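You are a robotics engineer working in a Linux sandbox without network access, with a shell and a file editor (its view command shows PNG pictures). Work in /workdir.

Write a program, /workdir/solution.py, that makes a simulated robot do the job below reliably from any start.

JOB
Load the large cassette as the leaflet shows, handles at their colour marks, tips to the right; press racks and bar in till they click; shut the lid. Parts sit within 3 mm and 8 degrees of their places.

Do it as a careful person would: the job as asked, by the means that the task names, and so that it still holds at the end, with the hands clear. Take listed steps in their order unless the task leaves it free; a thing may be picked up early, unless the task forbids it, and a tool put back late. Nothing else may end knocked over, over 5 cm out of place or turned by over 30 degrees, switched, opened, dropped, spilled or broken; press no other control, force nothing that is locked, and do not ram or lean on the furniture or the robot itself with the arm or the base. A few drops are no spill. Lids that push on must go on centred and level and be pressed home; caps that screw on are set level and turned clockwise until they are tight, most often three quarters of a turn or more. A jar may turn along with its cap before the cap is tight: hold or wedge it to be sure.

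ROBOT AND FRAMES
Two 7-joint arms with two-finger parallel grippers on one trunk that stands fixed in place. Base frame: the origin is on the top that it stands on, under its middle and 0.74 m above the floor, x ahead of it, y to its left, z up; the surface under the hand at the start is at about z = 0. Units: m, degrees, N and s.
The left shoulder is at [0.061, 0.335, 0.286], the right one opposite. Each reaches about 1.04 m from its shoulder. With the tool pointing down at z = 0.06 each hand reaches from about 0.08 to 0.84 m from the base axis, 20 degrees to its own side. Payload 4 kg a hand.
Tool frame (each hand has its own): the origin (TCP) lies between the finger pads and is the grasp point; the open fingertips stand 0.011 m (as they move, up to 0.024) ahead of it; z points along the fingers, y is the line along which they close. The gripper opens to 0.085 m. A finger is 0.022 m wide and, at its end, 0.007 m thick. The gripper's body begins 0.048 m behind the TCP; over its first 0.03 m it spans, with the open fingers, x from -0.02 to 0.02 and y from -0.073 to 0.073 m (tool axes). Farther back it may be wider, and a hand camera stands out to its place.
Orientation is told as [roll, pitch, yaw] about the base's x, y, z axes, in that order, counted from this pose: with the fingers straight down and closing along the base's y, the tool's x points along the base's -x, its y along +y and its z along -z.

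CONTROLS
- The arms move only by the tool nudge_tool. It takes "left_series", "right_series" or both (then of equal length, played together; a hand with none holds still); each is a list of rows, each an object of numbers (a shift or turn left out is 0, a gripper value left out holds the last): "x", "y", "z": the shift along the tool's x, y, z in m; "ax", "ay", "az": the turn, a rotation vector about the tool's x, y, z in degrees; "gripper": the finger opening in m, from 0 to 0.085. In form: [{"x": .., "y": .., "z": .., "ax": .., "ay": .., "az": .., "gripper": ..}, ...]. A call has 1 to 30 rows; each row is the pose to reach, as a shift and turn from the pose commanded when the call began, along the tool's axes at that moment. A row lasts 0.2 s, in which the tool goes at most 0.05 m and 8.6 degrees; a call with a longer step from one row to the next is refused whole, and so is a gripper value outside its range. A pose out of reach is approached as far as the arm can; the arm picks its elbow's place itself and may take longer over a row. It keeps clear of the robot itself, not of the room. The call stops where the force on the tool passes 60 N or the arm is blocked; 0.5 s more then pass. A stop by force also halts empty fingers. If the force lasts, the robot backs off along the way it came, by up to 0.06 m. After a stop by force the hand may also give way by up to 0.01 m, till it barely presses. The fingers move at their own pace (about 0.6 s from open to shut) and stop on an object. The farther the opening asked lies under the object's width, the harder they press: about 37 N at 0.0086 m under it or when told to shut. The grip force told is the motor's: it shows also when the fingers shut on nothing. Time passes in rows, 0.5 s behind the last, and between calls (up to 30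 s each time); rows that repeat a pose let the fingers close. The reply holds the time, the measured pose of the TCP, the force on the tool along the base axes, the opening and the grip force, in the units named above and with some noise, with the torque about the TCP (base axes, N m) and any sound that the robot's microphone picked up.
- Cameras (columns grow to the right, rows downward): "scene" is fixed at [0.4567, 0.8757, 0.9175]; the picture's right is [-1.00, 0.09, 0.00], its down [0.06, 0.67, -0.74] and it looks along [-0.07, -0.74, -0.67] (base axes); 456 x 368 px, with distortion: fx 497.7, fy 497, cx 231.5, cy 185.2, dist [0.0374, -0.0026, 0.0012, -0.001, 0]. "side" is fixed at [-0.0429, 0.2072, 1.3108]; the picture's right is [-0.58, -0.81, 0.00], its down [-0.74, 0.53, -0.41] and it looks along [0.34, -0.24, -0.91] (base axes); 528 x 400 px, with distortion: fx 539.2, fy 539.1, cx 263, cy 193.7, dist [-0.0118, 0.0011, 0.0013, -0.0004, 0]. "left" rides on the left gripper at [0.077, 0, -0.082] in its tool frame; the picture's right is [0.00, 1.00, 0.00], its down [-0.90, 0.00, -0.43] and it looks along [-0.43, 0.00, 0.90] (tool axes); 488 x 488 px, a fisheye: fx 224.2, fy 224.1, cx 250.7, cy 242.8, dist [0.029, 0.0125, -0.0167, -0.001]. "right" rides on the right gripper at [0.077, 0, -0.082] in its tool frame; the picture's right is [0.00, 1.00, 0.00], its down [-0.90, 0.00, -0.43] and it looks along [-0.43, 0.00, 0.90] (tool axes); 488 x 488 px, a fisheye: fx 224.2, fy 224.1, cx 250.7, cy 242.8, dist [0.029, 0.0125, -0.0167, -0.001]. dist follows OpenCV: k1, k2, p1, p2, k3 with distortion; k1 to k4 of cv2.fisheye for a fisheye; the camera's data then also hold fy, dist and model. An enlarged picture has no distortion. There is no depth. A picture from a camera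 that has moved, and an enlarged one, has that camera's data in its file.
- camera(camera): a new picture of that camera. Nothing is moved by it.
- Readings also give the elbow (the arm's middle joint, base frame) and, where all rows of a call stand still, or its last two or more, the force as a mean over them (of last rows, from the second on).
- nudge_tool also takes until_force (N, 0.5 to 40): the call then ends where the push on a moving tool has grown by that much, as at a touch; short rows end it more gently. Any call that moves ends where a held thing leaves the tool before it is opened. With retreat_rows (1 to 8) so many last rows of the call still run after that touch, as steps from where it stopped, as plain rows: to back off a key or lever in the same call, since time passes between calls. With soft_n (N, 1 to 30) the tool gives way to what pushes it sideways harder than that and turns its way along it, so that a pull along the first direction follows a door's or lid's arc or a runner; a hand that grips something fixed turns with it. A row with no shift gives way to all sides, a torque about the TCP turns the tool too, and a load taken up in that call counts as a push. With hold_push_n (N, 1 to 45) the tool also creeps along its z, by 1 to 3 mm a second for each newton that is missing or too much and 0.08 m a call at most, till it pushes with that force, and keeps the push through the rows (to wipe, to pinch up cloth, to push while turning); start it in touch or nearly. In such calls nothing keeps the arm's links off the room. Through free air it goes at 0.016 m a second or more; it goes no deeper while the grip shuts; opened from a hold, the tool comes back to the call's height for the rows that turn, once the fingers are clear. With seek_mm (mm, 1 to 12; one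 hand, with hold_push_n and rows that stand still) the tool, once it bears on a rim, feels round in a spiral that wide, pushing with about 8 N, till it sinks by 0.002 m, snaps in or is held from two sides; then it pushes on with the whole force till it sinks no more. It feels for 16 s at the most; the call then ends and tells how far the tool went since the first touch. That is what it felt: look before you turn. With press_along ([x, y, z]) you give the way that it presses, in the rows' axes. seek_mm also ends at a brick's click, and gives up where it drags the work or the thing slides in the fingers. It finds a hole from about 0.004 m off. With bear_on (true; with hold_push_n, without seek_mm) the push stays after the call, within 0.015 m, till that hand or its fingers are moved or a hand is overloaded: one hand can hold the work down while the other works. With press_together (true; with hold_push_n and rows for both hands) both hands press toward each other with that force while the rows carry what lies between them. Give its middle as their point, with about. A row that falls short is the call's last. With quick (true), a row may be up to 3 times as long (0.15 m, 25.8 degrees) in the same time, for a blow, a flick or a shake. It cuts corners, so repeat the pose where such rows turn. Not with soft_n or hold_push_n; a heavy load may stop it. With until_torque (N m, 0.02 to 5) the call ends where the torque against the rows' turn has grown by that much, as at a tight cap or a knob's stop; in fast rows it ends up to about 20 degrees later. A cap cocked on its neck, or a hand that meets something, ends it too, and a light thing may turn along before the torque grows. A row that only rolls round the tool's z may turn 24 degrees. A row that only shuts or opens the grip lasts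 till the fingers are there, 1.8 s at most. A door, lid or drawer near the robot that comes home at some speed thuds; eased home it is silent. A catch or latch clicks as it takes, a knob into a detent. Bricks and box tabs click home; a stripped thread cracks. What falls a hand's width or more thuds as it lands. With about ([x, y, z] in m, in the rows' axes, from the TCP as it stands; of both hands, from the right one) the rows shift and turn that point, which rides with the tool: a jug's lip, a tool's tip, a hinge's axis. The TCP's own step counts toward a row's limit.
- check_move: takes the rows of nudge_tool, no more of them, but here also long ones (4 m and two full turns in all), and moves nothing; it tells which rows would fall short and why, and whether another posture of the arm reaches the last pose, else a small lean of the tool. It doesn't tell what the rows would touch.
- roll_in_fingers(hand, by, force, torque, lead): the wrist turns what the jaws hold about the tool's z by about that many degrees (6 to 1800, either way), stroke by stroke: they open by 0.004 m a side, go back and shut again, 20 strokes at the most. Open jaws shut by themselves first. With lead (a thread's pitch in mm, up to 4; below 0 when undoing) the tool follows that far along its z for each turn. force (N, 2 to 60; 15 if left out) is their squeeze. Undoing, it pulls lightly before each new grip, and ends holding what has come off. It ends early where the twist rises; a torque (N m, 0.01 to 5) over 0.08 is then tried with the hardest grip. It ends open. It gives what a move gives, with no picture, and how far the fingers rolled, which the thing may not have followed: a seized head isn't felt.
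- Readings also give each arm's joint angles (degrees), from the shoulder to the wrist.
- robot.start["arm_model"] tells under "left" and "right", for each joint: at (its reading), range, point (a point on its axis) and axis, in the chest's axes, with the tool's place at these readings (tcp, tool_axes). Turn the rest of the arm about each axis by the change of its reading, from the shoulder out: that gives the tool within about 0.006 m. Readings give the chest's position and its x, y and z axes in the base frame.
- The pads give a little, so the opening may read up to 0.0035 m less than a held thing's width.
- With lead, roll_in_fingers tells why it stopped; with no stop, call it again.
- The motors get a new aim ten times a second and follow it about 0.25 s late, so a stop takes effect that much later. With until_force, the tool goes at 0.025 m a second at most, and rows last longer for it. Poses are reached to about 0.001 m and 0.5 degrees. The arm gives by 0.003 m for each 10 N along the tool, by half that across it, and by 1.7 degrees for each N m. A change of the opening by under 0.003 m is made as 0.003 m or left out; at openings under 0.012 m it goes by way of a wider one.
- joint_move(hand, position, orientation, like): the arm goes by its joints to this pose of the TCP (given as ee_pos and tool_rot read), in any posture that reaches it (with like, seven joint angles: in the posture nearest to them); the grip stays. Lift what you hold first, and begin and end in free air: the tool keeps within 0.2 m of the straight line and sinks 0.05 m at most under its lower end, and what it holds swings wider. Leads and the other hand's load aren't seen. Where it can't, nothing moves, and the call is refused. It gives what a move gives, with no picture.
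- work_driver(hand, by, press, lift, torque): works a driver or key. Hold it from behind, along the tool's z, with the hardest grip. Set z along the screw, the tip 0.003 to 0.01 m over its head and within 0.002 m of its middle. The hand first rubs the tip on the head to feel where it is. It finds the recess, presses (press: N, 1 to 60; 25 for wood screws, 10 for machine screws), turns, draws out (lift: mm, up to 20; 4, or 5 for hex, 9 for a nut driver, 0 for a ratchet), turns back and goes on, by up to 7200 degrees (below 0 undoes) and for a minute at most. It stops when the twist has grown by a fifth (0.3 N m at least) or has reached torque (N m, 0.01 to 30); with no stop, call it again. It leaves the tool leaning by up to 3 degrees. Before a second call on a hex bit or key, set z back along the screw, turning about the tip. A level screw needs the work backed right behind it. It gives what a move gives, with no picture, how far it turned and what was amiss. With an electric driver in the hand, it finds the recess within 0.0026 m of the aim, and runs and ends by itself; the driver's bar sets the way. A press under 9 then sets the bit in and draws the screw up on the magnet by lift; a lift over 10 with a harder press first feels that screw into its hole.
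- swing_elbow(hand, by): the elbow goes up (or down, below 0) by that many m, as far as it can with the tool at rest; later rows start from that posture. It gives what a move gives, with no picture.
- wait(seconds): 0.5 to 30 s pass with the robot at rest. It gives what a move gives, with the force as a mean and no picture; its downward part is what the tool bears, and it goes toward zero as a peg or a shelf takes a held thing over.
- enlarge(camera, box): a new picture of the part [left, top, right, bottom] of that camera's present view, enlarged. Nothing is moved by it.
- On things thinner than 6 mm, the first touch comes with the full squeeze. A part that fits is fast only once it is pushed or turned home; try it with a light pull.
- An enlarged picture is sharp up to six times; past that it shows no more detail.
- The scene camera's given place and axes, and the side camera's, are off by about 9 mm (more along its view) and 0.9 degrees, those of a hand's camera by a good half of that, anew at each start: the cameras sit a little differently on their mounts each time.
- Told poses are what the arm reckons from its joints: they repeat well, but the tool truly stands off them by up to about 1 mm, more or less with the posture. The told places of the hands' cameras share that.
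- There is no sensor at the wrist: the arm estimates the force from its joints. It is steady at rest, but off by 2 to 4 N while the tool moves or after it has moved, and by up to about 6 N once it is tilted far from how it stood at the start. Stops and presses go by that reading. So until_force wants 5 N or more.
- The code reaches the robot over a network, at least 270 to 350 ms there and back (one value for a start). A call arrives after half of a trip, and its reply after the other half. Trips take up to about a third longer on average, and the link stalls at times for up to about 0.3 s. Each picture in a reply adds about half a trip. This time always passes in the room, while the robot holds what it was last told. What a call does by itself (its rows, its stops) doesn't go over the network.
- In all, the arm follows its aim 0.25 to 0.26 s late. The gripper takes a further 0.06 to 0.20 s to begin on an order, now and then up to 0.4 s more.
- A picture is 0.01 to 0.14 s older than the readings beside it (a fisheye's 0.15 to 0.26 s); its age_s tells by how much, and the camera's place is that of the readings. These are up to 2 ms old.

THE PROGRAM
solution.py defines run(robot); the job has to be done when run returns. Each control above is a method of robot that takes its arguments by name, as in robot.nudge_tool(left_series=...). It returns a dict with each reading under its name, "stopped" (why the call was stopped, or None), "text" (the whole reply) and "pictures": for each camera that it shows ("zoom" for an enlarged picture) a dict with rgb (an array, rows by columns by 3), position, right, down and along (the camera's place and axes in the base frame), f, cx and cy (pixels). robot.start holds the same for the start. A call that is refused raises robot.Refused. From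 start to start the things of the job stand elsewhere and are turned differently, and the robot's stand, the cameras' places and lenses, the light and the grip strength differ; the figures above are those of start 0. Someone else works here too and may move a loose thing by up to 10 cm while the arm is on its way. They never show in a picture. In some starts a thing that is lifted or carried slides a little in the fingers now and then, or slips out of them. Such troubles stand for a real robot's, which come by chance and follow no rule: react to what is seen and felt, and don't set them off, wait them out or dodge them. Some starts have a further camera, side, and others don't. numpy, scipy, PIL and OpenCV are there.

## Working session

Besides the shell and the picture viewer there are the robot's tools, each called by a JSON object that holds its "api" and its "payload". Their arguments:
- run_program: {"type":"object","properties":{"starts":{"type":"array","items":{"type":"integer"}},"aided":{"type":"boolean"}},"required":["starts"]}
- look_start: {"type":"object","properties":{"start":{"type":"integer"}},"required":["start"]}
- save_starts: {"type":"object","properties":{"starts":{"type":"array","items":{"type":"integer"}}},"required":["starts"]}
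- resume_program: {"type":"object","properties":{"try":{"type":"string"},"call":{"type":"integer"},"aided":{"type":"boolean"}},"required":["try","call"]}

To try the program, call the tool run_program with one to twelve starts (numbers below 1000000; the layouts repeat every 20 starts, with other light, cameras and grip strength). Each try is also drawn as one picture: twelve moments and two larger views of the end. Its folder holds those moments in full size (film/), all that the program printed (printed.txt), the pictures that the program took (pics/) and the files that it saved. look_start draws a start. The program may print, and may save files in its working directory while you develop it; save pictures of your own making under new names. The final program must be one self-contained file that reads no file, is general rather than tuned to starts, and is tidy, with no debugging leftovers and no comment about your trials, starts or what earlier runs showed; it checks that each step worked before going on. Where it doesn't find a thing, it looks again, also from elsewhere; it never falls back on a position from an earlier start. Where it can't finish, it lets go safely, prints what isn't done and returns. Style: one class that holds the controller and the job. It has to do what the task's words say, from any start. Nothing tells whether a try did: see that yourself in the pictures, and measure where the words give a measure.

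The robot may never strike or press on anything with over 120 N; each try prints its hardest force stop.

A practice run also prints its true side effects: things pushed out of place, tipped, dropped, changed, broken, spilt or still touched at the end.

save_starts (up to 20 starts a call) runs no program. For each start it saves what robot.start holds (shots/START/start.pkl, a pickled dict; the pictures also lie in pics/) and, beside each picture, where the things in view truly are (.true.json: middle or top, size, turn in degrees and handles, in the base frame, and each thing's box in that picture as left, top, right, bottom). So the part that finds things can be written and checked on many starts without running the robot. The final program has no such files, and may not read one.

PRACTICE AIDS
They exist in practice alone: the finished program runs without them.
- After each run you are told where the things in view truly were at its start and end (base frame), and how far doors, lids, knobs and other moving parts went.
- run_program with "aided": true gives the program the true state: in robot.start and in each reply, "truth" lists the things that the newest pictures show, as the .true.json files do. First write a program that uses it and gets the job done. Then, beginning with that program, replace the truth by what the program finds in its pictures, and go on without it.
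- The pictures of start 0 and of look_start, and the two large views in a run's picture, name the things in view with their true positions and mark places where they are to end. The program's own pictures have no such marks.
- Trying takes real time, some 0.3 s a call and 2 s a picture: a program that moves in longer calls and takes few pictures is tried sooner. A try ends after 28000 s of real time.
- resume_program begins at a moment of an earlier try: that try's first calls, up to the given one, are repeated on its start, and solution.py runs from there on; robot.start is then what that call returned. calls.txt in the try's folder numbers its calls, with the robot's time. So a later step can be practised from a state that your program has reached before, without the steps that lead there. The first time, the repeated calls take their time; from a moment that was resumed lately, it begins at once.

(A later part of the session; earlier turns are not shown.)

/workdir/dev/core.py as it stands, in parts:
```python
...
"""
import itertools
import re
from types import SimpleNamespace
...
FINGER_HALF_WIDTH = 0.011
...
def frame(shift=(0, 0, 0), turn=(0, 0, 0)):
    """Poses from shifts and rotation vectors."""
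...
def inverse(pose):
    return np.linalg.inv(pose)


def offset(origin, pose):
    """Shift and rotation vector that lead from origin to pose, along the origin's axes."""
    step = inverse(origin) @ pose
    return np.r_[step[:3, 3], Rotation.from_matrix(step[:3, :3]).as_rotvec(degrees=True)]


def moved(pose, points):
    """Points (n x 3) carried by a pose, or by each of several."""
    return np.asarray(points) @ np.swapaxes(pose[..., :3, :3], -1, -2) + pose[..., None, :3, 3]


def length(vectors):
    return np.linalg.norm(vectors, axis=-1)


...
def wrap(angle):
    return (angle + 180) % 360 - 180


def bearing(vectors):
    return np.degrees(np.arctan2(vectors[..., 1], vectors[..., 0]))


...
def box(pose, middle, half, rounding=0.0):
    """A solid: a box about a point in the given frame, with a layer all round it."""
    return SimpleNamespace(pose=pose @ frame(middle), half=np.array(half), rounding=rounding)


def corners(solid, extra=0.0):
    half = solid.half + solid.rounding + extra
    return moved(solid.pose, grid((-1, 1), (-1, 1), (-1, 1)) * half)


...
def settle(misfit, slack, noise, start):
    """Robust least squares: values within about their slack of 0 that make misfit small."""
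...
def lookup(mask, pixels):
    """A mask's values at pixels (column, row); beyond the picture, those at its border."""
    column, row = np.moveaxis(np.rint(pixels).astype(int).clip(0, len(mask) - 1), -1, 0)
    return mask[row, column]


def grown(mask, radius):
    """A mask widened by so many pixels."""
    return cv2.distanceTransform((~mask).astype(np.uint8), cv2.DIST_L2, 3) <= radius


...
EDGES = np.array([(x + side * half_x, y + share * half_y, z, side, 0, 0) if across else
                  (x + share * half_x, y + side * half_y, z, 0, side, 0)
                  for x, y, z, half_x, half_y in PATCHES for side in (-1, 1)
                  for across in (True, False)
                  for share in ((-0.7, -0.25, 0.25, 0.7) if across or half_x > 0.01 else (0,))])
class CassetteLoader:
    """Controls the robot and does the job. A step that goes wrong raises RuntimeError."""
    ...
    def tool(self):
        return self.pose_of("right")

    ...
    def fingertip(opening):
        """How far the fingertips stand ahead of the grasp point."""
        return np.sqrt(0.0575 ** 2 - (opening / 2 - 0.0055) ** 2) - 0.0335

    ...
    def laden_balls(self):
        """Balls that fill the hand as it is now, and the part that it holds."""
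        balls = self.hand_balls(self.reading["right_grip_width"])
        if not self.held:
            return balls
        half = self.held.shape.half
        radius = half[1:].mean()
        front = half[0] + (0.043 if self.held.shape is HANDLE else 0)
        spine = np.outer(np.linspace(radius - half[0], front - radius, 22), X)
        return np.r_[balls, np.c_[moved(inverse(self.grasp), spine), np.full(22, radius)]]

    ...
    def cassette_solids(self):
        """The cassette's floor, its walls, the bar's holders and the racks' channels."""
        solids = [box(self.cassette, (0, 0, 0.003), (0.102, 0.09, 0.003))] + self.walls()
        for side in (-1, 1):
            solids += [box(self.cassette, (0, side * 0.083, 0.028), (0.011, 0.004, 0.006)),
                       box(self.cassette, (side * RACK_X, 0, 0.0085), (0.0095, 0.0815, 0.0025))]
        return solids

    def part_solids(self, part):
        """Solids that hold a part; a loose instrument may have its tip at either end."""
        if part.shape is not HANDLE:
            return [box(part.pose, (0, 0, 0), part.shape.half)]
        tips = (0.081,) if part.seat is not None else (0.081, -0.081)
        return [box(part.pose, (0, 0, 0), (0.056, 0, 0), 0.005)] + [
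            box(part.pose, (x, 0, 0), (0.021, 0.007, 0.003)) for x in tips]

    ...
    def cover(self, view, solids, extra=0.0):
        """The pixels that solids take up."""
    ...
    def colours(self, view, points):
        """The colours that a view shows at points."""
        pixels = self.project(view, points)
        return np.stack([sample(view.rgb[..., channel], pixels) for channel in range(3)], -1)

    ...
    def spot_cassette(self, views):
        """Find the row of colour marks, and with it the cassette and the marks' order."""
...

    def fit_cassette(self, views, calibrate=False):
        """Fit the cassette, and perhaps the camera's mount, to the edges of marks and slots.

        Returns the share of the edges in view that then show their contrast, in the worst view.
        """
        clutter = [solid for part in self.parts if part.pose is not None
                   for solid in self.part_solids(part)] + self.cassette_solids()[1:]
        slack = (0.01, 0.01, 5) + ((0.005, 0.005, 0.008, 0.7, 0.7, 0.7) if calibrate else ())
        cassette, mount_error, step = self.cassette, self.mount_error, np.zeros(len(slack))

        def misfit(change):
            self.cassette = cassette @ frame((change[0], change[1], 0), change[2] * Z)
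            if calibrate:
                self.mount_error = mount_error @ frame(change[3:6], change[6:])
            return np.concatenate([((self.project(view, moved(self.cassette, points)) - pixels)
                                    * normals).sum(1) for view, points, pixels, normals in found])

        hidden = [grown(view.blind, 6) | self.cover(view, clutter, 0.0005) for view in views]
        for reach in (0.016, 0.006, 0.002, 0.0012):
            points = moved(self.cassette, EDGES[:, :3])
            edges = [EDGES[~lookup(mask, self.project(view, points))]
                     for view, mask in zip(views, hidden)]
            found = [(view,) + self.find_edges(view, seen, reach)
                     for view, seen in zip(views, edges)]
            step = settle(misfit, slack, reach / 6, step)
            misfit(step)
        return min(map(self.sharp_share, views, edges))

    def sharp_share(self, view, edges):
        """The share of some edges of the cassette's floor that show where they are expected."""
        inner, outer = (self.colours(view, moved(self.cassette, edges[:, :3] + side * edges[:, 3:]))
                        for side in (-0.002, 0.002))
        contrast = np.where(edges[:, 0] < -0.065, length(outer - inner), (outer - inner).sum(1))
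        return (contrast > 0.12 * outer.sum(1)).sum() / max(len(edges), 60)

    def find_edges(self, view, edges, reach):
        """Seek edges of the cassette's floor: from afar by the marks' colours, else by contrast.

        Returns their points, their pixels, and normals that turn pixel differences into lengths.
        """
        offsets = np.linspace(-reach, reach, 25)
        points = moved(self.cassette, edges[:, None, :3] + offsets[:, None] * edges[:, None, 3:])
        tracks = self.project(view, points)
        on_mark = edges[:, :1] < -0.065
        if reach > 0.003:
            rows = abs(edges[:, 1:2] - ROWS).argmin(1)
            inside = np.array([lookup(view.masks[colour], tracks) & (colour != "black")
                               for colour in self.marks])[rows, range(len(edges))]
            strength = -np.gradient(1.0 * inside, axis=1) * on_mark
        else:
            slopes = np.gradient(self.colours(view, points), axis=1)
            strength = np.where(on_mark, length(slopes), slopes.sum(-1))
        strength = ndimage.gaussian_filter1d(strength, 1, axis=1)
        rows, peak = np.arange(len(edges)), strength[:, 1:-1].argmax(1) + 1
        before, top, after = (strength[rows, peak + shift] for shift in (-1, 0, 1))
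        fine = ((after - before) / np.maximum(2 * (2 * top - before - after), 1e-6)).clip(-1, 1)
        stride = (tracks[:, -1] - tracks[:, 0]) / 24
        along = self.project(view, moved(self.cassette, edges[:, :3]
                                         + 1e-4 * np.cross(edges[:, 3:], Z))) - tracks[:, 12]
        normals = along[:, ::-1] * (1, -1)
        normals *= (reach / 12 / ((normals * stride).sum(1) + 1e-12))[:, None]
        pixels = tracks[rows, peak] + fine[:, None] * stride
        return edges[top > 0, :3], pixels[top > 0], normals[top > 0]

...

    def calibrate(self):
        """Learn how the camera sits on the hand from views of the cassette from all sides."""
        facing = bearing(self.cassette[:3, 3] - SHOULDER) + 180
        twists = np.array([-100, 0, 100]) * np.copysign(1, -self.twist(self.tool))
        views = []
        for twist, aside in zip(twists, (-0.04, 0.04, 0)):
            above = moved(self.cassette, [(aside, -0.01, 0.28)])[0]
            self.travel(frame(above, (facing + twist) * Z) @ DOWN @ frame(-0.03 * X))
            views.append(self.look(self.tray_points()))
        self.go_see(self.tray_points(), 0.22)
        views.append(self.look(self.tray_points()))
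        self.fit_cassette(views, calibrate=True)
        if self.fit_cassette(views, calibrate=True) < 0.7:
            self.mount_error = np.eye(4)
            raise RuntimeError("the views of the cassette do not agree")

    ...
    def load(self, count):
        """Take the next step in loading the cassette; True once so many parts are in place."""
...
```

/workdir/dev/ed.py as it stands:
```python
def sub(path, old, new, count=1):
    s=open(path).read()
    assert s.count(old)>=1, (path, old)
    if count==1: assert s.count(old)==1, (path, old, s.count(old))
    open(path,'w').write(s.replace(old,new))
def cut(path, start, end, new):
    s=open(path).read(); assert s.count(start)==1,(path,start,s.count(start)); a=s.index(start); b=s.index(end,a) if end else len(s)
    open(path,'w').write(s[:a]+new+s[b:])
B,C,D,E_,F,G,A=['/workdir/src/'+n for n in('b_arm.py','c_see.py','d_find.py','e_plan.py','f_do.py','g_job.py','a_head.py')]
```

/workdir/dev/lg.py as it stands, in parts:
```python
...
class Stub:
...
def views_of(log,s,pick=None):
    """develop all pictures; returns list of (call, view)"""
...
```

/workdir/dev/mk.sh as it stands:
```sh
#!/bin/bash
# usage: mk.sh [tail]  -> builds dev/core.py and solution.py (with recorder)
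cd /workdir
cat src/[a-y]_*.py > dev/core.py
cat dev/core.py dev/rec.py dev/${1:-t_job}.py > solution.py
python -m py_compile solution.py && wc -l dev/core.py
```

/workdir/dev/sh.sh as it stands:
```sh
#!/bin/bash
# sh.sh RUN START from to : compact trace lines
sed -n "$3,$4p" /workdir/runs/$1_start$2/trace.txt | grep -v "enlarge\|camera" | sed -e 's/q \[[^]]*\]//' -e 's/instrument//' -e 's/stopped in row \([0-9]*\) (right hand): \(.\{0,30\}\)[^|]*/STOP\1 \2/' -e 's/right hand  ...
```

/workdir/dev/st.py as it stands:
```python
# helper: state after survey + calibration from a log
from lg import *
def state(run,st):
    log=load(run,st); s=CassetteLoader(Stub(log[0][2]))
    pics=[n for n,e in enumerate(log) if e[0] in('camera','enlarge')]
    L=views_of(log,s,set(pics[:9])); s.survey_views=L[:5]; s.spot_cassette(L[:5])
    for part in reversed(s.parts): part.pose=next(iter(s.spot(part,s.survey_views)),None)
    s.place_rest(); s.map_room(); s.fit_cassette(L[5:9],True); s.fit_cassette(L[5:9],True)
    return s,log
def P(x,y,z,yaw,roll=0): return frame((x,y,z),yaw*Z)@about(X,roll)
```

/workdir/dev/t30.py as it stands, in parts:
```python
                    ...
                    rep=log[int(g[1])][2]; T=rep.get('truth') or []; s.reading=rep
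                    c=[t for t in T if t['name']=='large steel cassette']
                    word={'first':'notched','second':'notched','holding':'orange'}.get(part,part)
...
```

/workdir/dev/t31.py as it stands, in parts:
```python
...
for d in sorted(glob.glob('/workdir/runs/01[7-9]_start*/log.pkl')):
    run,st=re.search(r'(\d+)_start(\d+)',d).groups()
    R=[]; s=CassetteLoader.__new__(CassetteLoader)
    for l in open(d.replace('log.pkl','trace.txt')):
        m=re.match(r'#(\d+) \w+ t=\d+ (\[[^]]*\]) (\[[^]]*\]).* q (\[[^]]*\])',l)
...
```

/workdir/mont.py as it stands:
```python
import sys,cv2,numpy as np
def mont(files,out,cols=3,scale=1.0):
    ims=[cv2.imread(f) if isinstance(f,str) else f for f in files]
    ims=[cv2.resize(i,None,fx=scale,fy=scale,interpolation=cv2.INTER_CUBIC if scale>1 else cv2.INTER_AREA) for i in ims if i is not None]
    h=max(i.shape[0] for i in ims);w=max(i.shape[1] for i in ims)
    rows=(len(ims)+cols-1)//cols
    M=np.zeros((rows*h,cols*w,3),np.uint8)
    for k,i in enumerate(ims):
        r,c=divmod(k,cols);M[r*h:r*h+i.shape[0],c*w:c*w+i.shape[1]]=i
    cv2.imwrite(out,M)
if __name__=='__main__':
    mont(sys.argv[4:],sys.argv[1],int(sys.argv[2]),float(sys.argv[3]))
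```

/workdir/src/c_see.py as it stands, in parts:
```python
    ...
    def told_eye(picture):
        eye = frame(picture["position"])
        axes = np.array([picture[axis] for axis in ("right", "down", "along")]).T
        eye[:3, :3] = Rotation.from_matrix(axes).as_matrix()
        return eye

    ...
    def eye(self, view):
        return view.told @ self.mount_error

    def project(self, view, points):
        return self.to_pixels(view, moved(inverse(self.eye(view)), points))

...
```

```bash
cd /workdir/dev; ./sh.sh 020 76 145 163 125 | grep -v ">> \|seat_e"; ./sh.sh 020 76 192 213 125 | grep -v ">> \|seat_e"; ./sh.sh 020 76 83 95 125 | grep -v ">> \|seat_e"
```

```text
#96 t=189 [0.2592,-0.4007,0.1476] [0.3,-0.1,-120.1] F [2.0,-0.6,-2.1] g 0.0168  
   measure second rack P(0.3009 -0.3284 0.0088 y-162.1 p0.0 r-0.0) -> True  ov=0.94/1.00
#98 t=192 [0.3519,-0.4389,0.1453] [-0.2,-0.1,-120.0] F [-0.6,0.8,-1.9] g 0.0168  
   measure second rack P(0.3020 -0.3279 0.0088 y-162.1 p-0.0 r-0.0) -> True  ov=0.90/1.00
   plan second rack P(0.3020 -0.3279 0.0088 y-162.1 p-0.0 r-0.0) -> plan c=2.0 seat=P(0.0370 0.0000 0.0148 y-90.0 p0.0 r0.0) 
#100 t=195 [0.2915,-0.3312,0.092] [0.3,-9.8,-162.2] F [2.9,-3.2,-0.5] g 0.0168  
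#101 swing t=197 [0.2919,-0.3311,0.0913] [0.1,-10.1,-162.1] F [-0.4,-2.1,-3.0] g 0.0168  oor
#102 t=198 [0.2919,-0.331,0.0913] [0.1,-10.1,-162.2] F [-0.4,-2.2,-2.8] g 0.0228  
#104 t=200 [0.2857,-0.3328,0.0625] [0.1,-10.1,-162.2] F [0.6,-1.9,-0.2] g 0.0228  
#105 t=203 [0.281,-0.3338,0.033] [0.1,-9.6,-161.7] F [1.3,-1.9,0.2] g 0.0228  
#106 t=204 [0.2813,-0.3338,0.0331] [0.1,-9.6,-161.7] F [1.3,-2.0,0.1] g 0.0  
  !! pick the fingers missed the second rack
#123 t=237 [0.2911,-0.2339,0.0838] [0.0,-20.1,-165.2] F [1.1,-1.5,-1.6] g 0.012  
   check_grasp  -> . in tool P(-0.0010 -0.0008 -0.0249 y0.2 p-19.7 r0.7) ov=0.92/1.00
#125 t=242 [0.319,-0.181,0.0991] [-0.4,-3.4,-84.4] F [1.6,-1.2,-2.0] g 0.012  
#126 t=246 [0.3468,-0.1291,0.0985] [-0.6,-19.8,-2.5] F [3.2,-2.2,0.3] g 0.012  
   check_grasp  -> . in tool P(-0.0011 -0.0006 -0.0254 y0.5 p-19.7 r1.1) ov=0.88/1.00
   fit_cassette  -> 0.9797 P(0.3548 -0.0950 0.0000 y-92.5 p0.0 r0.0) 
#128 t=248 [0.3456,-0.1307,0.0596] [-1.0,-19.8,-2.4] F [4.0,-1.4,0.2] g 0.012  
#129 t=252 [0.3493,-0.131,0.0434] [-0.6,-19.6,-2.8] F [3.1,-1.6,3.4] g 0.012  
#130 t=254 [0.3493,-0.1309,0.0434] [-0.8,-19.6,-2.8] F [2.2,-1.7,-1.4] g 0.012  STOP2 the force on the tool changed 
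#131 t=255 [0.3496,-0.1309,0.0434] [-0.7,-19.8,-2.9] F [0.3,-1.6,3.0] g 0.012  
#132 t=256 [0.3497,-0.131,0.0435] [-0.7,-19.9,-2.9] F [-0.7,-1.9,14.5] g 0.012  
#133 t=257 [0.3498,-0.131,0.0434] [-0.6,-20.0,-3.0] F [-0.9,-2.5,16.9] g 0.012  
#134 t=258 [0.3499,-0.1309,0.0435] [-0.6,-20.1,-2.9] F [-2.1,-2.3,25.1] g 0.012  
#135 t=259 [0.35,-0.1308,0.0433] [-0.5,-20.2,-2.9] F [-3.1,-2.4,29.9] g 0.012  
#136 t=260 [0.35,-0.1307,0.0431] [-0.5,-20.4,-2.9] F [-1.7,-3.1,34.2] g 0.012  
#137 t=261 [0.35,-0.1305,0.0425] [-0.5,-20.5,-2.8] F [-3.1,-2.9,39.0] g 0.012  
#138 t=262 [0.3502,-0.1308,0.0421] [-0.5,-20.5,-2.8] F [-3.6,-3.9,42.6] g 0.012  
#139 t=263 [0.3503,-0.1308,0.042] [-0.4,-20.5,-2.8] F [-4.3,-4.1,48.9] g 0.012  
#140 t=264 [0.3505,-0.1309,0.0419] [-0.4,-20.5,-2.8] F [-5.2,-4.6,54.6] g 0.012  
   free_spot first rack P(0.2944 -0.2219 0.0594 y176.8 p-0.5 r90.4) -> P(0.5100 0.1400 0.0102 y75.0 p0.0 r18.0)  
#51 t=107 [0.3722,-0.0896,0.14] [18.9,5.6,-119.6] F [2.2,-1.1,-0.1] g 0.0144  
#52 t=110 [0.4143,0.0163,0.1394] [32.6,41.3,-150.9] F [3.4,-3.9,2.0] g 0.0144  
#53 t=113 [0.493,0.1421,0.0904] [-0.1,72.4,165.1] F [3.7,-4.2,1.0] g 0.0144  
#54 swing t=115 [0.4925,0.1438,0.0915] [-0.3,72.3,165.1] F [4.6,-4.1,-0.2] g 0.0144  oor
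   check_grasp  -> . in tool P(0.0151 -0.0010 -0.0230 y-89.8 p-0.3 r89.3) ov=0.94/0.76
#56 t=117 [0.4935,0.143,0.0471] [-1.4,71.2,163.9] F [4.0,-3.1,0.4] g 0.0144  
#57 t=119 [0.4938,0.143,0.0351] [-1.0,70.8,164.3] F [3.9,-5.8,1.5] g 0.0144  STOP6 the force on the tool changed 
#58 t=121 [0.4927,0.1432,0.0355] [-0.3,71.0,164.9] F [4.7,-2.7,4.4] g 0.0184  
#59 t=122 [0.4749,0.1481,0.0418] [-0.5,71.3,164.8] F [4.8,-3.4,-1.4] g 0.0184  
#60 t=124 [0.447,0.1549,0.0516] [-0.5,71.5,164.8] F [6.9,-4.0,-0.5] g 0.0184  
```

```bash
cd /workdir/dev; cat > t32.py <<'E'
from st import *
s,log=state('020',76); print(offset(np.eye(4),s.mount_error))
s2,_=state('019',76); print(offset(np.eye(4),s2.mount_error))
v=s.survey_views[1]; T=v.told@inverse(s.mount)
im=(v.rgb[:,:,::-1].clip(0,1)**0.6*255).astype(np.uint8)
tiles=[]
for side in (-1,1):
    b=box(T,(0,side*0.0461,0.0107-0.019),(0.011,0.0035,0.019)); P_=s.project(v,corners(b))
    c=P_.mean(0).astype(int); x0,y0=c-80
    t=cv2.resize(im[y0:y0+160,x0:x0+160],None,fx=3,fy=3,interpolation=cv2.INTER_CUBIC)
    for p in P_: cv2.circle(t,tuple(((p-(x0,y0)+.5)*3-.5).round().astype(int)),2,(0,0,255),-1)
    tiles.append(t)
cv2.imwrite('../v/a.png',np.hstack(tiles)); print(s.fingertip(0.0852))
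E
python t32.py
```

```text
[ 0.0004 -0.0054 -0.0026 -0.1854 -0.2479  1.0959]
[ 0.0007 -0.002  -0.0015  0.4922  0.0821 -0.1394]
0.010429944229420549
```

View /workdir/v/a.png

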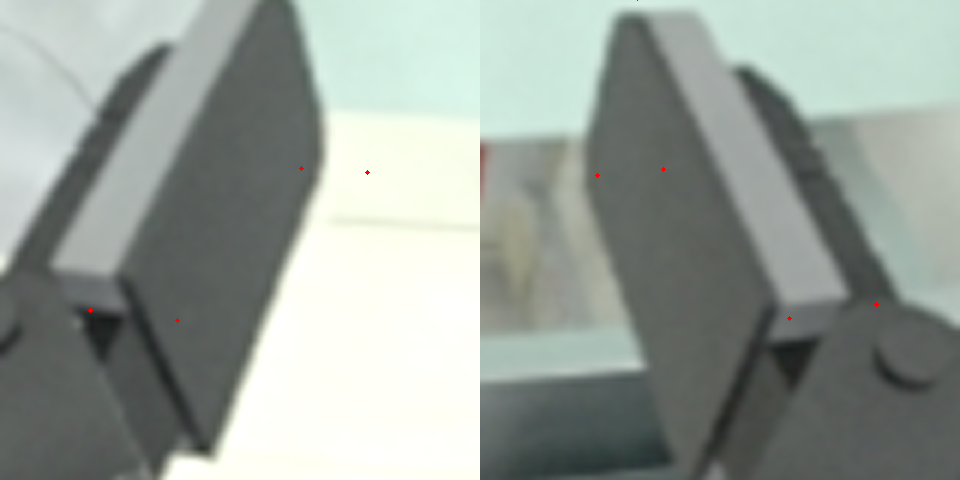

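```bash
cd /workdir/dev; cp -r ../src src_020; cp core.py core_020.py; cat > e.py <<'E'
from ed import *
sub(A,'''(0,))])
''','''(0,))])
# The same for the far side and the tip of a finger's pad, counted from the middle of the tip.
PAD_EDGES = np.array([(-FINGER_HALF_WIDTH, -y, 0, -1, 0, 0) for y in np.linspace(0.006, 0.03, 7)]
                     + [(x, 0, 0, 0, 1, 0) for x in np.linspace(-0.006, 0.006, 7)])
''')
cut(C,'''    def fit_cassette(self''','''    def sharp_share''','''    def fit_cassette(self, views, calibrate=False):
        """Fit the cassette to the edges of its marks and slots.

        To calibrate is to fit the camera's mount as well, to these and to the fingers' edges.
        Returns the share of the edges in view that then show their contrast, in the worst view.
        """
        clutter = [solid for part in self.parts if part.pose is not None
                   for solid in self.part_solids(part)] + self.cassette_solids()[1:]
        slack = (0.01, 0.01, 5) + ((0.005, 0.005, 0.008, 0.7, 0.7, 0.7) if calibrate else ())
        cassette, mount_error, step = self.cassette, self.mount_error, np.zeros(len(slack))
        width = self.reading["right_grip_width"]
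        pads = [(view, view.told @ inverse(self.mount) @ frame((0, y, self.fingertip(width)), 90 * X))
                for view in self.survey_views if calibrate for y in (-width / 2, width / 2)]

        def misfit(change):
            self.cassette = cassette @ frame((change[0], change[1], 0), change[2] * Z)
            if calibrate:
                self.mount_error = mount_error @ frame(change[3:6], change[6:])
            targets = [(view, self.cassette) for view in views] + pads
            return np.concatenate([
                ((self.project(view, moved(pose, points)) - pixels) * normals).sum(1)
                for (view, pose), (points, pixels, normals) in zip(targets, found)])

        hidden = [grown(view.blind, 6) | self.cover(view, clutter, 0.0005) for view in views]
        for reach in (0.016, 0.006, 0.002, 0.0012):
            points = moved(self.cassette, EDGES[:, :3])
            edges = [EDGES[~lookup(mask, self.project(view, points))]
                     for view, mask in zip(views, hidden)]
            found = [self.find_edges(view, self.cassette, seen, reach, by_colour=reach > 0.003)
                     for view, seen in zip(views, edges)]
            found += [self.find_edges(view, pad, PAD_EDGES, 1.5 * reach) for view, pad in pads]
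            step = settle(misfit, slack, reach / 6, step)
            misfit(step)
        return min(map(self.sharp_share, views, edges))

''')
cut(C,'''    def find_edges(self''','''            rows = abs(''','''    def find_edges(self, view, pose, edges, reach, by_colour=False):
        """Seek edges that lie in a frame's xy plane, by their contrast or by the marks' colours.

        Returns their points, their pixels, and normals that turn pixel differences into lengths.
        """
        offsets = np.linspace(-reach, reach, 25)
        points = moved(pose, edges[:, None, :3] + offsets[:, None] * edges[:, None, 3:])
        tracks = self.project(view, points)
        on_mark = edges[:, :1] < -0.065
        if by_colour:
''')
sub(C,'''        along = self.project(view, moved(self.cassette, edges[:, :3]
                                         + 1e-4 * np.cross(edges[:, 3:], Z))) - tracks[:, 12]
        normals = along[:, ::-1] * (1, -1)
''','''        beside = moved(pose, edges[:, :3] + 1e-4 * np.cross(edges[:, 3:], Z))
        normals = (self.project(view, beside) - tracks[:, 12])[:, ::-1] * (1, -1)
''')
E
python e.py; ./mk.sh
cat > t33.py <<'E'
# calibration with / without pads on recorded runs
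from lg import *
import re, core, core_020
def prep(M,log):
    s=M.CassetteLoader(Stub(log[0][2]))
    pics=[n for n,e in enumerate(log) if e[0] in('camera','enlarge')]
    L=views_of(log,s,set(pics[:9])); s.reading=L[8].reading; s.survey_views=L[:5]; s.spot_cassette(L[:5]); return s,L
out={}
for d in sorted(glob.glob('/workdir/runs/0[12][07-9]_start*/log.pkl')):
    run,st=re.search(r'(\d+)_start(\d+)',d).groups()
    if run<'017' or int(st)%2!=int(sys.argv[1]): continue
    log=load(run,st); s,L=prep(core,log); c0=s.cassette
    o=core_020.CassetteLoader(Stub(log[0][2])); o.__dict__.update({k:v for k,v in s.__dict__.items() if k not in('parts',)})
    r=[]
    for q in (o,s):
        q.fit_cassette(L[5:9],True); sh=q.fit_cassette(L[5:9],True)
        t=[t for t in log[0][2]['truth'] if t['name']=='large steel cassette'][0]
        r.append(np.r_[offset(np.eye(4),q.mount_error)*(1e3,1e3,1e3,1,1,1),(q.cassette[:2,3]-t['centre'][:2])*1e3,wrap(bearing(q.cassette[:3,0])-t['yaw']),sh])
    # pad residuals
    w=s.reading['right_grip_width']; res=[]
    for y in(-w/2,w/2):
        rr=[]
        for v in s.survey_views:
            pad=v.told@inverse(s.mount)@frame((0,y,s.fingertip(w)),90*X); p,px,n=s.find_edges(v,pad,PAD_EDGES,0.003)
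            if len(p)==14: rr.append(((px-s.project(v,moved(pad,p)))*n).sum(1)*1e3)
        res.append(np.median(rr,0))
    ys=[float(m) for m in re.findall(r'check_grasp.*in tool P\(\S+ (\S+) ',open(d.replace('log.pkl','trace.txt')).read())]
    out[run,st]=(r,np.array(res),o.mount_error,s.mount_error,np.median(ys)*(2 if run=='020' else 1),s.mount)
pickle.dump(out,open('cal_%s.pkl'%sys.argv[1],'wb'))
E
cat > t34.py <<'E'
from lg import *
np.set_printoptions(precision=2)
D={**pickle.load(open('cal_0.pkl','rb')),**pickle.load(open('cal_1.pkl','rb'))}
R=np.array([v[0] for v in D.values()]); print(len(D))
for k in(0,1): print('mean',R[:,k].mean(0),'\nsd  ',R[:,k].std(0),'min share',R[:,k,-1].min())
res=np.array([v[1] for v in D.values()]); print('pad res',res.mean(0),res.std(0).mean(1))
Y0=[];Y1=[];DD=[]
for k,(r,_,m0,m1,y,mount) in D.items():
    p=np.array([[0,y,0.022]]); q=moved(mount@m1@inverse(mount@m0),p)[0]; Y0.append(y*1e3); Y1.append(q[1]*1e3); DD.append((q-p[0])*1e3)
print('in-hand y sd old %.2f new %.2f mean %.2f max %.2f'%(np.std(Y0),np.std(Y1),np.mean(Y1),abs(np.array(Y1)).max()),'near shift mean',np.mean(DD,0),'sd',np.std(DD,0))
for st in('76','71','77','70','65'): print(st,'diff old',D['020',st][0][0][:6]-D['019',st][0][0][:6],'new',D['020',st][0][1][:6]-D['019',st][0][1][:6])
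E
(python t33.py 0 & python t33.py 1; wait); python t34.py
```

```text
1648 dev/core.py
34
mean [ 0.29 -0.4   0.15 -0.05 -0.01 -0.09 -0.03  0.09 -0.2   1.  ] 
sd   [3.14 3.25 3.36 0.33 0.36 0.41 0.72 0.57 0.38 0.  ] min share 0.9867021276595744
mean [ 0.1   0.42  0.63  0.1   0.04 -0.14 -0.08  0.06 -0.13  0.97] 
sd   [2.67 3.48 3.63 0.42 0.46 0.27 0.69 0.58 0.31 0.15] min share 0.13090909090909092
pad res [[-0.17 -0.13 -0.17 -0.14 -0.09 -0.09  0.04  0.25  0.05  0.18  0.17  0.11  0.05  0.09]
 [-0.1  -0.17 -0.12 -0.2  -0.16 -0.33 -0.26  0.42  0.39  0.19  0.29  0.3   0.39  0.29]] [0.33 0.47]
in-hand y sd old 0.85 new 0.91 mean -0.07 max 5.25 near shift mean [-0.67 -0.05  0.29] sd [1.63 1.22 1.77]
76 diff old [-0.28 -3.4  -1.08 -0.68 -0.33  1.24] new [ 0.74 -0.53  0.13 -0.16 -0.22  0.3 ]
71 diff old [ 1.26  1.48  0.58  0.27 -0.2   0.08] new [ 0.49  0.34  0.25  0.09 -0.14  0.3 ]
77 diff old [ 0.85  0.02  0.14 -0.02 -0.1  -0.16] new [ 0.15 -0.14  0.07 -0.05 -0.05  0.04]
70 diff old [ 0.56 -0.17  0.25 -0.02 -0.05 -0.16] new [ 0.07 -0.17  0.23 -0.03 -0.01 -0.02]
65 diff old [-4.51  2.09  1.11  0.28  0.66  0.66] new [-2.11 -0.19  0.18 -0.13  0.68 -0.63]
```

```bash
cd /workdir/dev; cat >> t34.py <<'E'
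o=np.argsort(-abs(np.array(Y1)))[:5]; K=list(D)
for i in o: print(K[i],'y %.2f -> %.2f'%(Y0[i],Y1[i]),D[K[i]][0][1],np.abs(D[K[i]][1]).max(1))
E
python t34.py | tail -5
```

```text
('018', '38') y -0.30 -> -5.25 [ 1.35  9.07  9.08  1.75  1.81  0.29 -0.47 -0.74 -0.11  0.13] [0.61 3.05]
('020', '76') y -2.00 -> 0.45 [ 2.11 -2.48 -1.27  0.35 -0.19 -0.06  0.88  0.11 -0.39  0.94] [0.58 1.08]
('017', '15') y -0.20 -> 0.31 [ 1.62 -1.85  4.45 -0.51 -0.11  0.23 -0.71 -0.14 -0.16  1.  ] [0.89 0.93]
('018', '28') y -0.50 -> 0.27 [-2.65 -0.27  3.77  0.03 -0.36 -0.47 -0.2   0.01 -0.64  1.  ] [0.7  0.55]
('019', '79') y 0.20 -> 0.21 [-4.22  0.93 -2.81  0.04 -0.14 -0.02 -0.99  0.27 -0.39  1.  ] [0.56 0.54]
```

```bash
cd /workdir/dev; cat > e.py <<'E'
from ed import *
sub(C,"def fit_cassette(self, views, calibrate=False):","def fit_cassette(self, views, calibrate=False, pads=()):")
sub(C,"to these and to the fingers' edges.","also to any pads (views and poses).")
cut(C,'''        width = self.reading["right_grip_width"]
        pads =''','''
        def misfit(change):
            self.cassette''','')
sub(C,"for view in views] + pads","for view in views] + list(pads)")
sub(C,'''            found += [self.find_edges(view, pad, PAD_EDGES, 1.5 * reach) for view, pad in pads]
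''','''            found += [self.find_edges(view, pad, PAD_EDGES, min(2 * reach, 0.009))
                      for view, pad in pads]
''')
sub(D,'''        self.fit_cassette(views, calibrate=True)
        if self.fit_cassette(views, calibrate=True) < 0.7:
''','''        width = self.reading["right_grip_width"]
        pads = [(view, view.told @ inverse(self.mount) @ frame((0, y, self.fingertip(width)), 90 * X))
                for view in self.survey_views for y in (-width / 2, width / 2)]
        self.fit_cassette(views, calibrate=True)
        if self.fit_cassette(views, calibrate=True, pads=pads) < 0.7:
''')
sub(D,'''"""Learn how the camera sits on the hand from views of the cassette from all sides."""''','''"""Learn how the camera sits on the hand, from views of the cassette and of the fingers."""''')
sub('t33.py','''sh=q.fit_cassette(L[5:9],True)''','''sh=q.fit_cassette(L[5:9],True,*([pads_of(s)] if q is s else []))''')
sub('t33.py','''out={}''','''def pads_of(s):
    w=s.reading['right_grip_width']
    return [(v,v.told@inverse(s.mount)@frame((0,y,s.fingertip(w)),90*X)) for v in s.survey_views for y in(-w/2,w/2)]
def inhand(d,log,s):
    L=open(d.replace('log.pkl','trace.txt')).read().split('\\n'); R=[]; part=None
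    for l in L:
        if l.startswith('>> advance'): part=l.split('[')[1].split()[0]
        g=re.match(r'#(\\d+) (nudge|swing)',l)
        if g: n=int(g[1])
        g=re.search(r'check_grasp.*in tool P\\((\\S+) (\\S+) (\\S+)',l)
        if g and part in('first','second','holding'):
            s.reading=log[n][2]; T=log[n+1][2].get('truth') or []
            c=[t for t in T if t['name'].startswith(('notched','orange')) and t['centre'][2]>0.045 and length(np.array(t['centre'])-s.tool[:3,3])<0.05]
            if c: R.append(np.array([-float(g[1]),float(g[2]),-float(g[3])])-moved(inverse(s.tool),[c[0]['centre']])[0])
    return np.median(R,0)
out={}''')
sub('t33.py',",s.mount)\npickle",",s.mount,inhand(d,log,s))\npickle")
sub('t34.py',"y,mount) in D.items():","y,mount,ih) in D.items():")
open('t34.py','a').write('''IH=np.array([v[-1] for v in D.values()])*1e3; N=IH+np.array(DD)
print('in-hand error vs truth old',IH.mean(0),IH.std(0),'new',N.mean(0),N.std(0))
''')
E
python e.py; ./mk.sh; (python t33.py 0 & python t33.py 1; wait); python t34.py | grep -v "diff old"
```

```text
1649 dev/core.py
34
mean [ 0.29 -0.4   0.15 -0.05 -0.01 -0.09 -0.03  0.09 -0.2   1.  ] 
sd   [3.14 3.25 3.36 0.33 0.36 0.41 0.72 0.57 0.38 0.  ] min share 0.9867021276595744
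mean [ 0.31  0.3   0.34  0.07 -0.   -0.13 -0.06  0.08 -0.16  1.  ] 
sd   [3.01 3.22 3.33 0.31 0.36 0.3  0.69 0.56 0.34 0.01] min share 0.9545454545454546
pad res [[-0.17 -0.13 -0.17 -0.12 -0.1  -0.1   0.05  0.21  0.01  0.16  0.13  0.08  0.02  0.06]
 [-0.1  -0.23 -0.08 -0.19 -0.19 -0.21 -0.23  0.57  0.31  0.34  0.34  0.48  0.45  0.38]] [0.34 0.48]
in-hand y sd old 0.85 new 0.25 mean 0.04 max 1.22 near shift mean [-0.5   0.07  0.02] sd [0.77 0.9  0.29]
('018', '38') y -0.30 -> -1.22 [ 8.41  4.57 -1.06  0.42  0.55  0.67  0.32  0.06 -0.97  0.99] [1.35 2.96]
('020', '76') y -2.00 -> 0.46 [ 2.18 -2.48 -1.29  0.34 -0.21 -0.03  0.92  0.09 -0.42  0.95] [0.6  1.06]
('017', '15') y -0.20 -> 0.31 [ 1.62 -1.84  4.46 -0.51 -0.11  0.23 -0.71 -0.14 -0.16  1.  ] [0.9  0.93]
('018', '28') y -0.50 -> 0.27 [-2.65 -0.26  3.78  0.03 -0.36 -0.47 -0.2   0.01 -0.65  1.  ] [0.68 0.53]
('019', '79') y 0.20 -> 0.22 [-4.21  0.96 -2.78  0.04 -0.15 -0.02 -1.    0.27 -0.39  1.  ] [0.57 0.56]
in-hand error vs truth old [ 0.02 -0.03 -0.39] [0.79 0.7  0.32] new [-0.48  0.03 -0.36] [0.66 0.48 0.43]
```

```bash
cd /workdir/dev; cat > t32.py <<'E'
from lg import *
D=pickle.load(open('cal_0.pkl','rb')); r=D['018','38']; print(r[0][0]); print(r[1])
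log=load('018',38); s=CassetteLoader(Stub(log[0][2]))
pics=[n for n,e in enumerate(log) if e[0] in('camera','enlarge')]
L=views_of(log,s,set(pics[:5])); s.mount_error=r[2]; w=0.0852
rows=[]
for side in (-1,1):
  tiles=[]
  for v in L:
    im=(v.rgb[:,:,::-1].clip(0,1)**0.6*255).astype(np.uint8)
    pad=v.told@inverse(s.mount)@frame((0,side*w/2,s.fingertip(w)),90*X)
    P_=s.project(v,moved(pad,PAD_EDGES[:,:3])); _,px,_=s.find_edges(v,pad,PAD_EDGES,0.009)
    c=P_.mean(0).astype(int); x0,y0=c-(60,90)
    t=cv2.resize(im[y0:y0+180,x0:x0+120],None,fx=2,fy=2,interpolation=cv2.INTER_CUBIC)
    for Q,col in((P_,(0,0,255)),(px,(255,0,0))):
        for p in Q: cv2.circle(t,tuple(((p-(x0,y0)+.5)*2-.5).round().astype(int)),2,col,-1)
    tiles.append(t)
  rows.append(np.hstack(tiles))
cv2.imwrite('../v/a.png',np.vstack(rows))
E
python t32.py
```

```text
[ 9.1013  0.3818 -3.4026 -0.316   0.5854  0.2786  0.4284  0.1726 -0.5877  0.9973]
[[-0.3653 -0.2298  0.0181  0.0233 -0.2916  0.1589 -0.0669 -0.924  -1.3521 -0.5595 -0.6148 -0.9533 -1.0669 -1.2057]
 [ 0.7305 -2.943   1.2325 -0.0065 -0.4571  0.8736 -0.5796  2.9583 -0.2795  2.9567  1.893   2.9551  2.9542  0.0985]]
```

View /workdir/v/a.png

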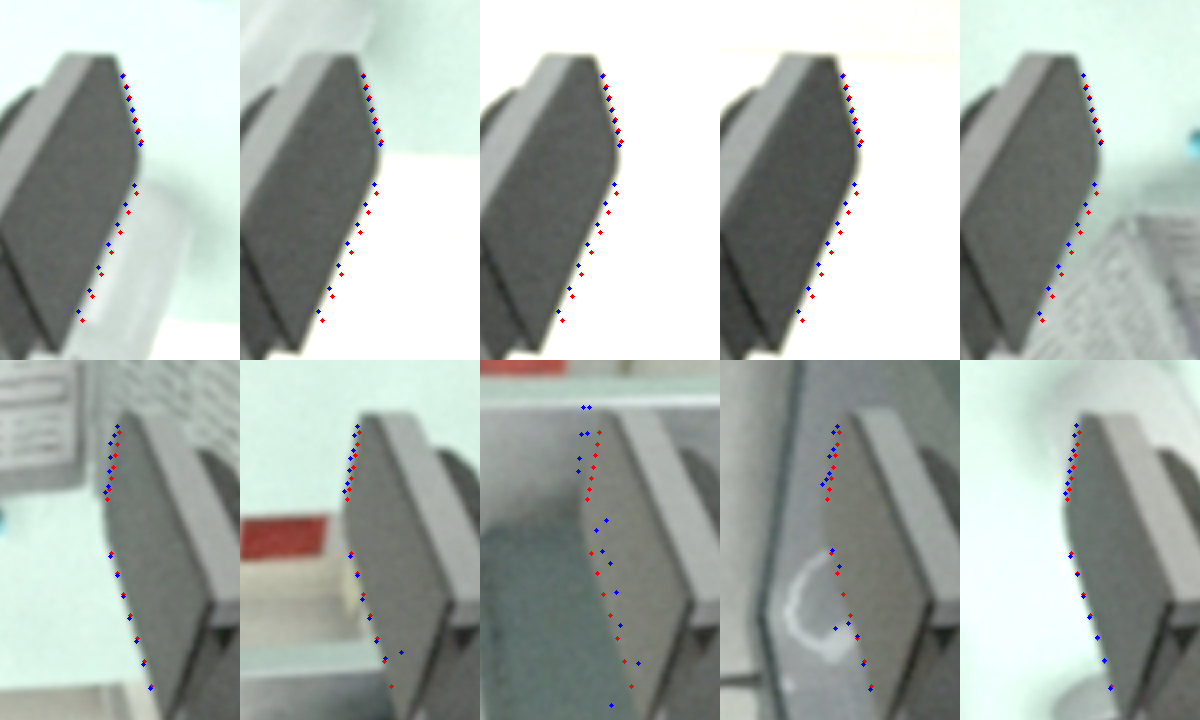

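```bash
cd /workdir/dev; cat > e.py <<'E'
from ed import *
cut(A,"PAD_EDGES =","\n\n\nclass",'''PAD_EDGES = np.array([(-0.0106, -y, 0, -1, 0, 0) for y in np.linspace(0.006, 0.03, 30)]
                     + [(x, 0.0002, 0, 0, 1, 0) for x in np.linspace(-0.006, 0.006, 30)])''')
cut(D,'''        width = self.reading["right_grip_width"]
        pads''','''        self.fit_cassette(views, calibrate=True)
''','')
sub(D,"calibrate=True, pads=pads)","calibrate=True, pads=self.pads())")
sub(D,'''    def calibrate(self):''','''    def pads(self):
        """Each finger's pad as a frame, with a picture in which all behind it is averaged away."""
        view = copy.copy(self.survey_views[0])
        view.rgb = np.mean([other.rgb for other in self.survey_views], axis=0)
        tool, width = view.told @ inverse(self.mount), self.reading["right_grip_width"]
        return [(view, tool @ frame((0, y, self.fingertip(width)), 90 * X))
                for y in (-width / 2, width / 2)]

    def calibrate(self):''')
sub(A,"import itertools\n","import copy\nimport itertools\n")
sub('t33.py',"[pads_of(s)]","[s.pads()]")
cut('t33.py',"    w=s.reading['right_grip_width']; res=[]","    ys=",'''    res=[]
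    for v,pad in s.pads():
        p,px,n=s.find_edges(v,pad,PAD_EDGES,0.003); e=((px-s.project(v,moved(pad,p)))*n).sum(1)*1e3
        res.append([np.median(e[p[:,1]<0]),np.median(e[p[:,1]>0])])
''')
E
python e.py; ./mk.sh; (python t33.py 0 & python t33.py 1; wait); python t34.py
```

```text
1649 dev/core.py
34
mean [ 0.29 -0.4   0.15 -0.05 -0.01 -0.09 -0.03  0.09 -0.2   1.  ] 
sd   [3.14 3.25 3.36 0.33 0.36 0.41 0.72 0.57 0.38 0.  ] min share 0.9867021276595744
mean [ 0.31  0.3   0.34  0.07 -0.   -0.13 -0.06  0.08 -0.16  1.  ] 
sd   [3.01 3.22 3.33 0.31 0.36 0.3  0.69 0.56 0.34 0.01] min share 0.9545454545454546
pad res [[-0.17 -0.13 -0.17 -0.12 -0.1  -0.1   0.05  0.21  0.01  0.16  0.13  0.08  0.02  0.06]
 [-0.1  -0.23 -0.08 -0.19 -0.19 -0.21 -0.23  0.57  0.31  0.34  0.34  0.48  0.45  0.38]] [0.34 0.48]
in-hand y sd old 0.85 new 0.25 mean 0.04 max 1.22 near shift mean [-0.5   0.07  0.02] sd [0.77 0.9  0.29]
76 diff old [-0.28 -3.4  -1.08 -0.68 -0.33  1.24] new [ 0.79 -0.56  0.1  -0.17 -0.24  0.32]
71 diff old [ 1.26  1.48  0.58  0.27 -0.2   0.08] new [ 0.45  0.43  0.29  0.1  -0.14  0.3 ]
77 diff old [ 0.85  0.02  0.14 -0.02 -0.1  -0.16] new [ 0.15 -0.14  0.07 -0.05 -0.05  0.04]
70 diff old [ 0.56 -0.17  0.25 -0.02 -0.05 -0.16] new [ 0.07 -0.19  0.25 -0.03 -0.01 -0.02]
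65 diff old [-4.51  2.09  1.11  0.28  0.66  0.66] new [-2.03 -0.09  0.23 -0.11  0.66 -0.59]
('018', '38') y -0.30 -> -1.22 [ 8.41  4.57 -1.06  0.42  0.55  0.67  0.32  0.06 -0.97  0.99] [1.35 2.96]
('020', '76') y -2.00 -> 0.46 [ 2.18 -2.48 -1.29  0.34 -0.21 -0.03  0.92  0.09 -0.42  0.95] [0.6  1.06]
('017', '15') y -0.20 -> 0.31 [ 1.62 -1.84  4.46 -0.51 -0.11  0.23 -0.71 -0.14 -0.16  1.  ] [0.9  0.93]
('018', '28') y -0.50 -> 0.27 [-2.65 -0.26  3.78  0.03 -0.36 -0.47 -0.2   0.01 -0.65  1.  ] [0.68 0.53]
('019', '79') y 0.20 -> 0.22 [-4.21  0.96 -2.78  0.04 -0.15 -0.02 -1.    0.27 -0.39  1.  ] [0.57 0.56]
in-hand error vs truth old [ 0.02 -0.03 -0.39] [0.79 0.7  0.32] new [-0.48  0.03 -0.36] [0.66 0.48 0.43]Traceback (most recent call last):
  File "/workdir/dev/e.py", line 2, in <module>
    cut(A,"PAD_EDGES =","\n\n\nclass",'''PAD_EDGES = np.array([(-0.0106, -y, 0, -1, 0, 0) for y in np.linspace(0.006, 0.03, 30)]
    ~~~^^^^^^^^^^^^^^^^^^^^^^^^^^^^^^^^^^^^^^^^^^^^^^^^^^^^^^^^^^^^^^^^^^^^^^^^^^^^^^^^^^^^^^^^^^^^^^^^^^^^^^^^^^^^^^^^^^^^^^^^^
                         + [(x, 0.0002, 0, 0, 1, 0) for x in np.linspace(-0.006, 0.006, 30)])''')
                         ^^^^^^^^^^^^^^^^^^^^^^^^^^^^^^^^^^^^^^^^^^^^^^^^^^^^^^^^^^^^^^^^^^^^^^^^
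  File "/workdir/dev/ed.py", line 7, in cut
    s=open(path).read(); assert s.count(start)==1,(path,start,s.count(start)); a=s.index(start); b=s.index(end,a) if end else len(s)
                                                                                                   ~~~~~~~^^^^^^^
ValueError: substring not found
```

```bash
cd /workdir/dev; grep -n -A6 "^PAD_EDGES" ../src/a_head.py | cut -c1-60; sed -i 's|cut(A,"PAD_EDGES =","\\n\\n\\nclass",|cut(A,"PAD_EDGES =",None,|; s|0.006, 30)\])'"'''"')$|0.006, 30)])\\n'"'''"')|' e.py; head -4 e.py | cut -c1-130; python e.py && ./mk.sh && (python t33.py 0 & python t33.py 1; wait) && python t34.py | grep -v "^('"
```

```text
207:PAD_EDGES = np.array([(-FINGER_HALF_WIDTH, -y, 0, -1, 0,
208-                     + [(x, 0, 0, 0, 1, 0) for x in np.l
from ed import *
cut(A,"PAD_EDGES =",None,'''PAD_EDGES = np.array([(-0.0106, -y, 0, -1, 0, 0) for y in np.linspace(0.006, 0.03, 30)]
                     + [(x, 0.0002, 0, 0, 1, 0) for x in np.linspace(-0.006, 0.006, 30)])\n''')
cut(D,'''        width = self.reading["right_grip_width"]
1655 dev/core.py
34
mean [ 0.29 -0.4   0.15 -0.05 -0.01 -0.09 -0.03  0.09 -0.2   1.  ] 
sd   [3.14 3.25 3.36 0.33 0.36 0.41 0.72 0.57 0.38 0.  ] min share 0.9867021276595744
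mean [ 0.35 -0.14  0.24 -0.   -0.   -0.14 -0.05  0.1  -0.15  1.  ] 
sd   [3.1  3.14 3.35 0.3  0.36 0.27 0.7  0.56 0.32 0.01] min share 0.9573863636363636
pad res [[ 0.   -0.01]
 [-0.04  0.22]] [0.19 0.28]
in-hand y sd old 0.85 new 0.13 mean 0.08 max 0.48 near shift mean [-0.19  0.1   0.04] sd [0.64 0.89 0.2 ]
76 diff old [-0.28 -3.4  -1.08 -0.68 -0.33  1.24] new [ 0.88 -0.54  0.21 -0.15 -0.26  0.35]
71 diff old [ 1.26  1.48  0.58  0.27 -0.2   0.08] new [ 0.56  0.15  0.2   0.06 -0.14  0.27]
77 diff old [ 0.85  0.02  0.14 -0.02 -0.1  -0.16] new [ 0.14 -0.1   0.05 -0.04 -0.05  0.04]
70 diff old [ 0.56 -0.17  0.25 -0.02 -0.05 -0.16] new [ 0.05 -0.15  0.21 -0.02 -0.01 -0.01]
65 diff old [-4.51  2.09  1.11  0.28  0.66  0.66] new [-1.94 -0.15  0.2  -0.12  0.64 -0.6 ]
in-hand error vs truth old [ 0.02 -0.03 -0.39] [0.79 0.7  0.32] new [-0.17  0.07 -0.35] [0.41 0.44 0.34]
```

```bash
cd /workdir/dev; cat > t35.py <<'E'
from lg import *
np.set_printoptions(precision=2)
R=[]
for run,st in (('020',76),('020',65),('019',65),('020',71)):
    log=load(run,st); s=CassetteLoader(Stub(log[0][2])); k=0
    for n,(name,kw,rep) in enumerate(log):
        if isinstance(rep,str): continue
        if 'right_ee_pos' in rep: s.reading=rep; last=name
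        if name in('camera','enlarge'):
            p=list(rep['pictures'].values())[0]; T=s.told_eye(p)
            d=offset(s.tool@s.mount,T); k+=1
            if name=='camera' or 1: R.append((length(d[:3])*1e3,last=='swing_elbow'))
            if 5<k<10: print(st,n,last[:5],d[:3]*1e3,p.get('age_s'),[round(q) for q in s.reading['right_joint angles']])
R=np.array(R); print(np.percentile(R[:,0],[50,90,99,100]), np.percentile(R[R[:,1]>0,0],[50,90,100]))
E
python t35.py
```

```text
76 17 nudge [ 0.61 -0.6  -0.54] 0.215 [30, 17, -24, 94, 7, 71, -116]
76 19 nudge [-0.28 -0.    0.03] 0.2 [4, 4, -31, 108, 2, 68, 4]
76 21 nudge [-0.16 -0.14 -0.14] 0.223 [0, 15, -43, 99, 11, 70, 93]
76 24 nudge [-0.19  0.01 -0.51] 0.227 [29, 12, -21, 119, 6, 50, -52]
65 17 nudge [ 0.66 -0.94  0.04] 0.226 [30, 16, -25, 94, 7, 72, -116]
65 19 nudge [-1.09 -0.12  0.24] 0.222 [4, 4, -32, 109, 2, 68, 4]
65 21 nudge [-0.17  0.1   0.16] 0.233 [1, 15, -44, 99, 11, 71, 92]
65 24 nudge [-0.31 -0.3   0.22] 0.219 [30, 12, -22, 119, 6, 50, -55]
65 17 nudge [-0.01 -0.4   0.4 ] 0.226 [29, 16, -26, 94, 7, 71, -116]
65 19 nudge [ 0.16 -0.06 -0.14] 0.243 [3, 4, -33, 109, 2, 68, 3]
65 21 nudge [ 0.11 -0.14 -0.07] 0.246 [0, 16, -46, 99, 12, 71, 92]
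65 24 nudge [-0.64 -0.63  0.29] 0.217 [29, 12, -22, 119, 6, 50, -55]
71 17 nudge [ 0.22 -0.09  0.07] 0.245 [28, 9, -26, 103, 4, 69, -104]
71 19 nudge [ 0.46 -0.61  0.19] 0.241 [25, -3, -31, 114, -2, 68, -4]
71 21 nudge [ 0.18  0.44 -0.27] 0.235 [20, 6, -29, 106, 3, 68, 101]
71 23 nudge [-0.13  0.29 -0.12] 0.247 [18, 4, -22, 128, 2, 48, 49]
[0.46 0.91 1.39 1.98] [0.33 0.5  0.61]
```

```bash
cd /workdir/dev; cat > t35.py <<'E'
from lg import *
np.set_printoptions(precision=2)
R={}
for run,st in (('020',76),('020',65),('019',65),('020',71),('020',77),('020',98)):
    log=load(run,st); s=CassetteLoader(Stub(log[0][2])); Q={}
    for n,(name,kw,rep) in enumerate(log):
        if isinstance(rep,str): continue
        if 'right_ee_pos' in rep:
            s.reading=rep; last='grip' if 'gripper' in (kw.get('right_series') or [{}])[0] else name
        if name in('camera','enlarge'):
            p=list(rep['pictures'].values())[0]; T=s.told_eye(p)@inverse(s.mount)
            Q.setdefault(last,[]).append(offset(s.tool,T)*(1e3,1e3,1e3,1,1,1))
    for k,v in Q.items(): R.setdefault(k,[]).extend(np.array(v)-np.mean(Q['grip'],0))
for k,v in R.items(): v=np.array(v); print(k,len(v),'sd',v.std(0),'max',abs(v).max(0))
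print(p['position'],p['right'],p['along'])
E
python t35.py
```

```text
nudge_tool 478 sd [0.33 0.3  0.3  0.09 0.1  0.09] max [1.24 1.15 1.25 0.59 0.49 0.54]
grip 74 sd [0.18 0.2  0.16 0.06 0.06 0.03] max [0.47 0.55 0.51 0.21 0.21 0.07]
swing_elbow 33 sd [0.25 0.19 0.23 0.06 0.1  0.04] max [0.58 0.39 0.57 0.14 0.21 0.09]
[ 0.27 -0.13  0.24] [ 0.5  -0.86 -0.  ] [-0.38 -0.22 -0.9 ]
```

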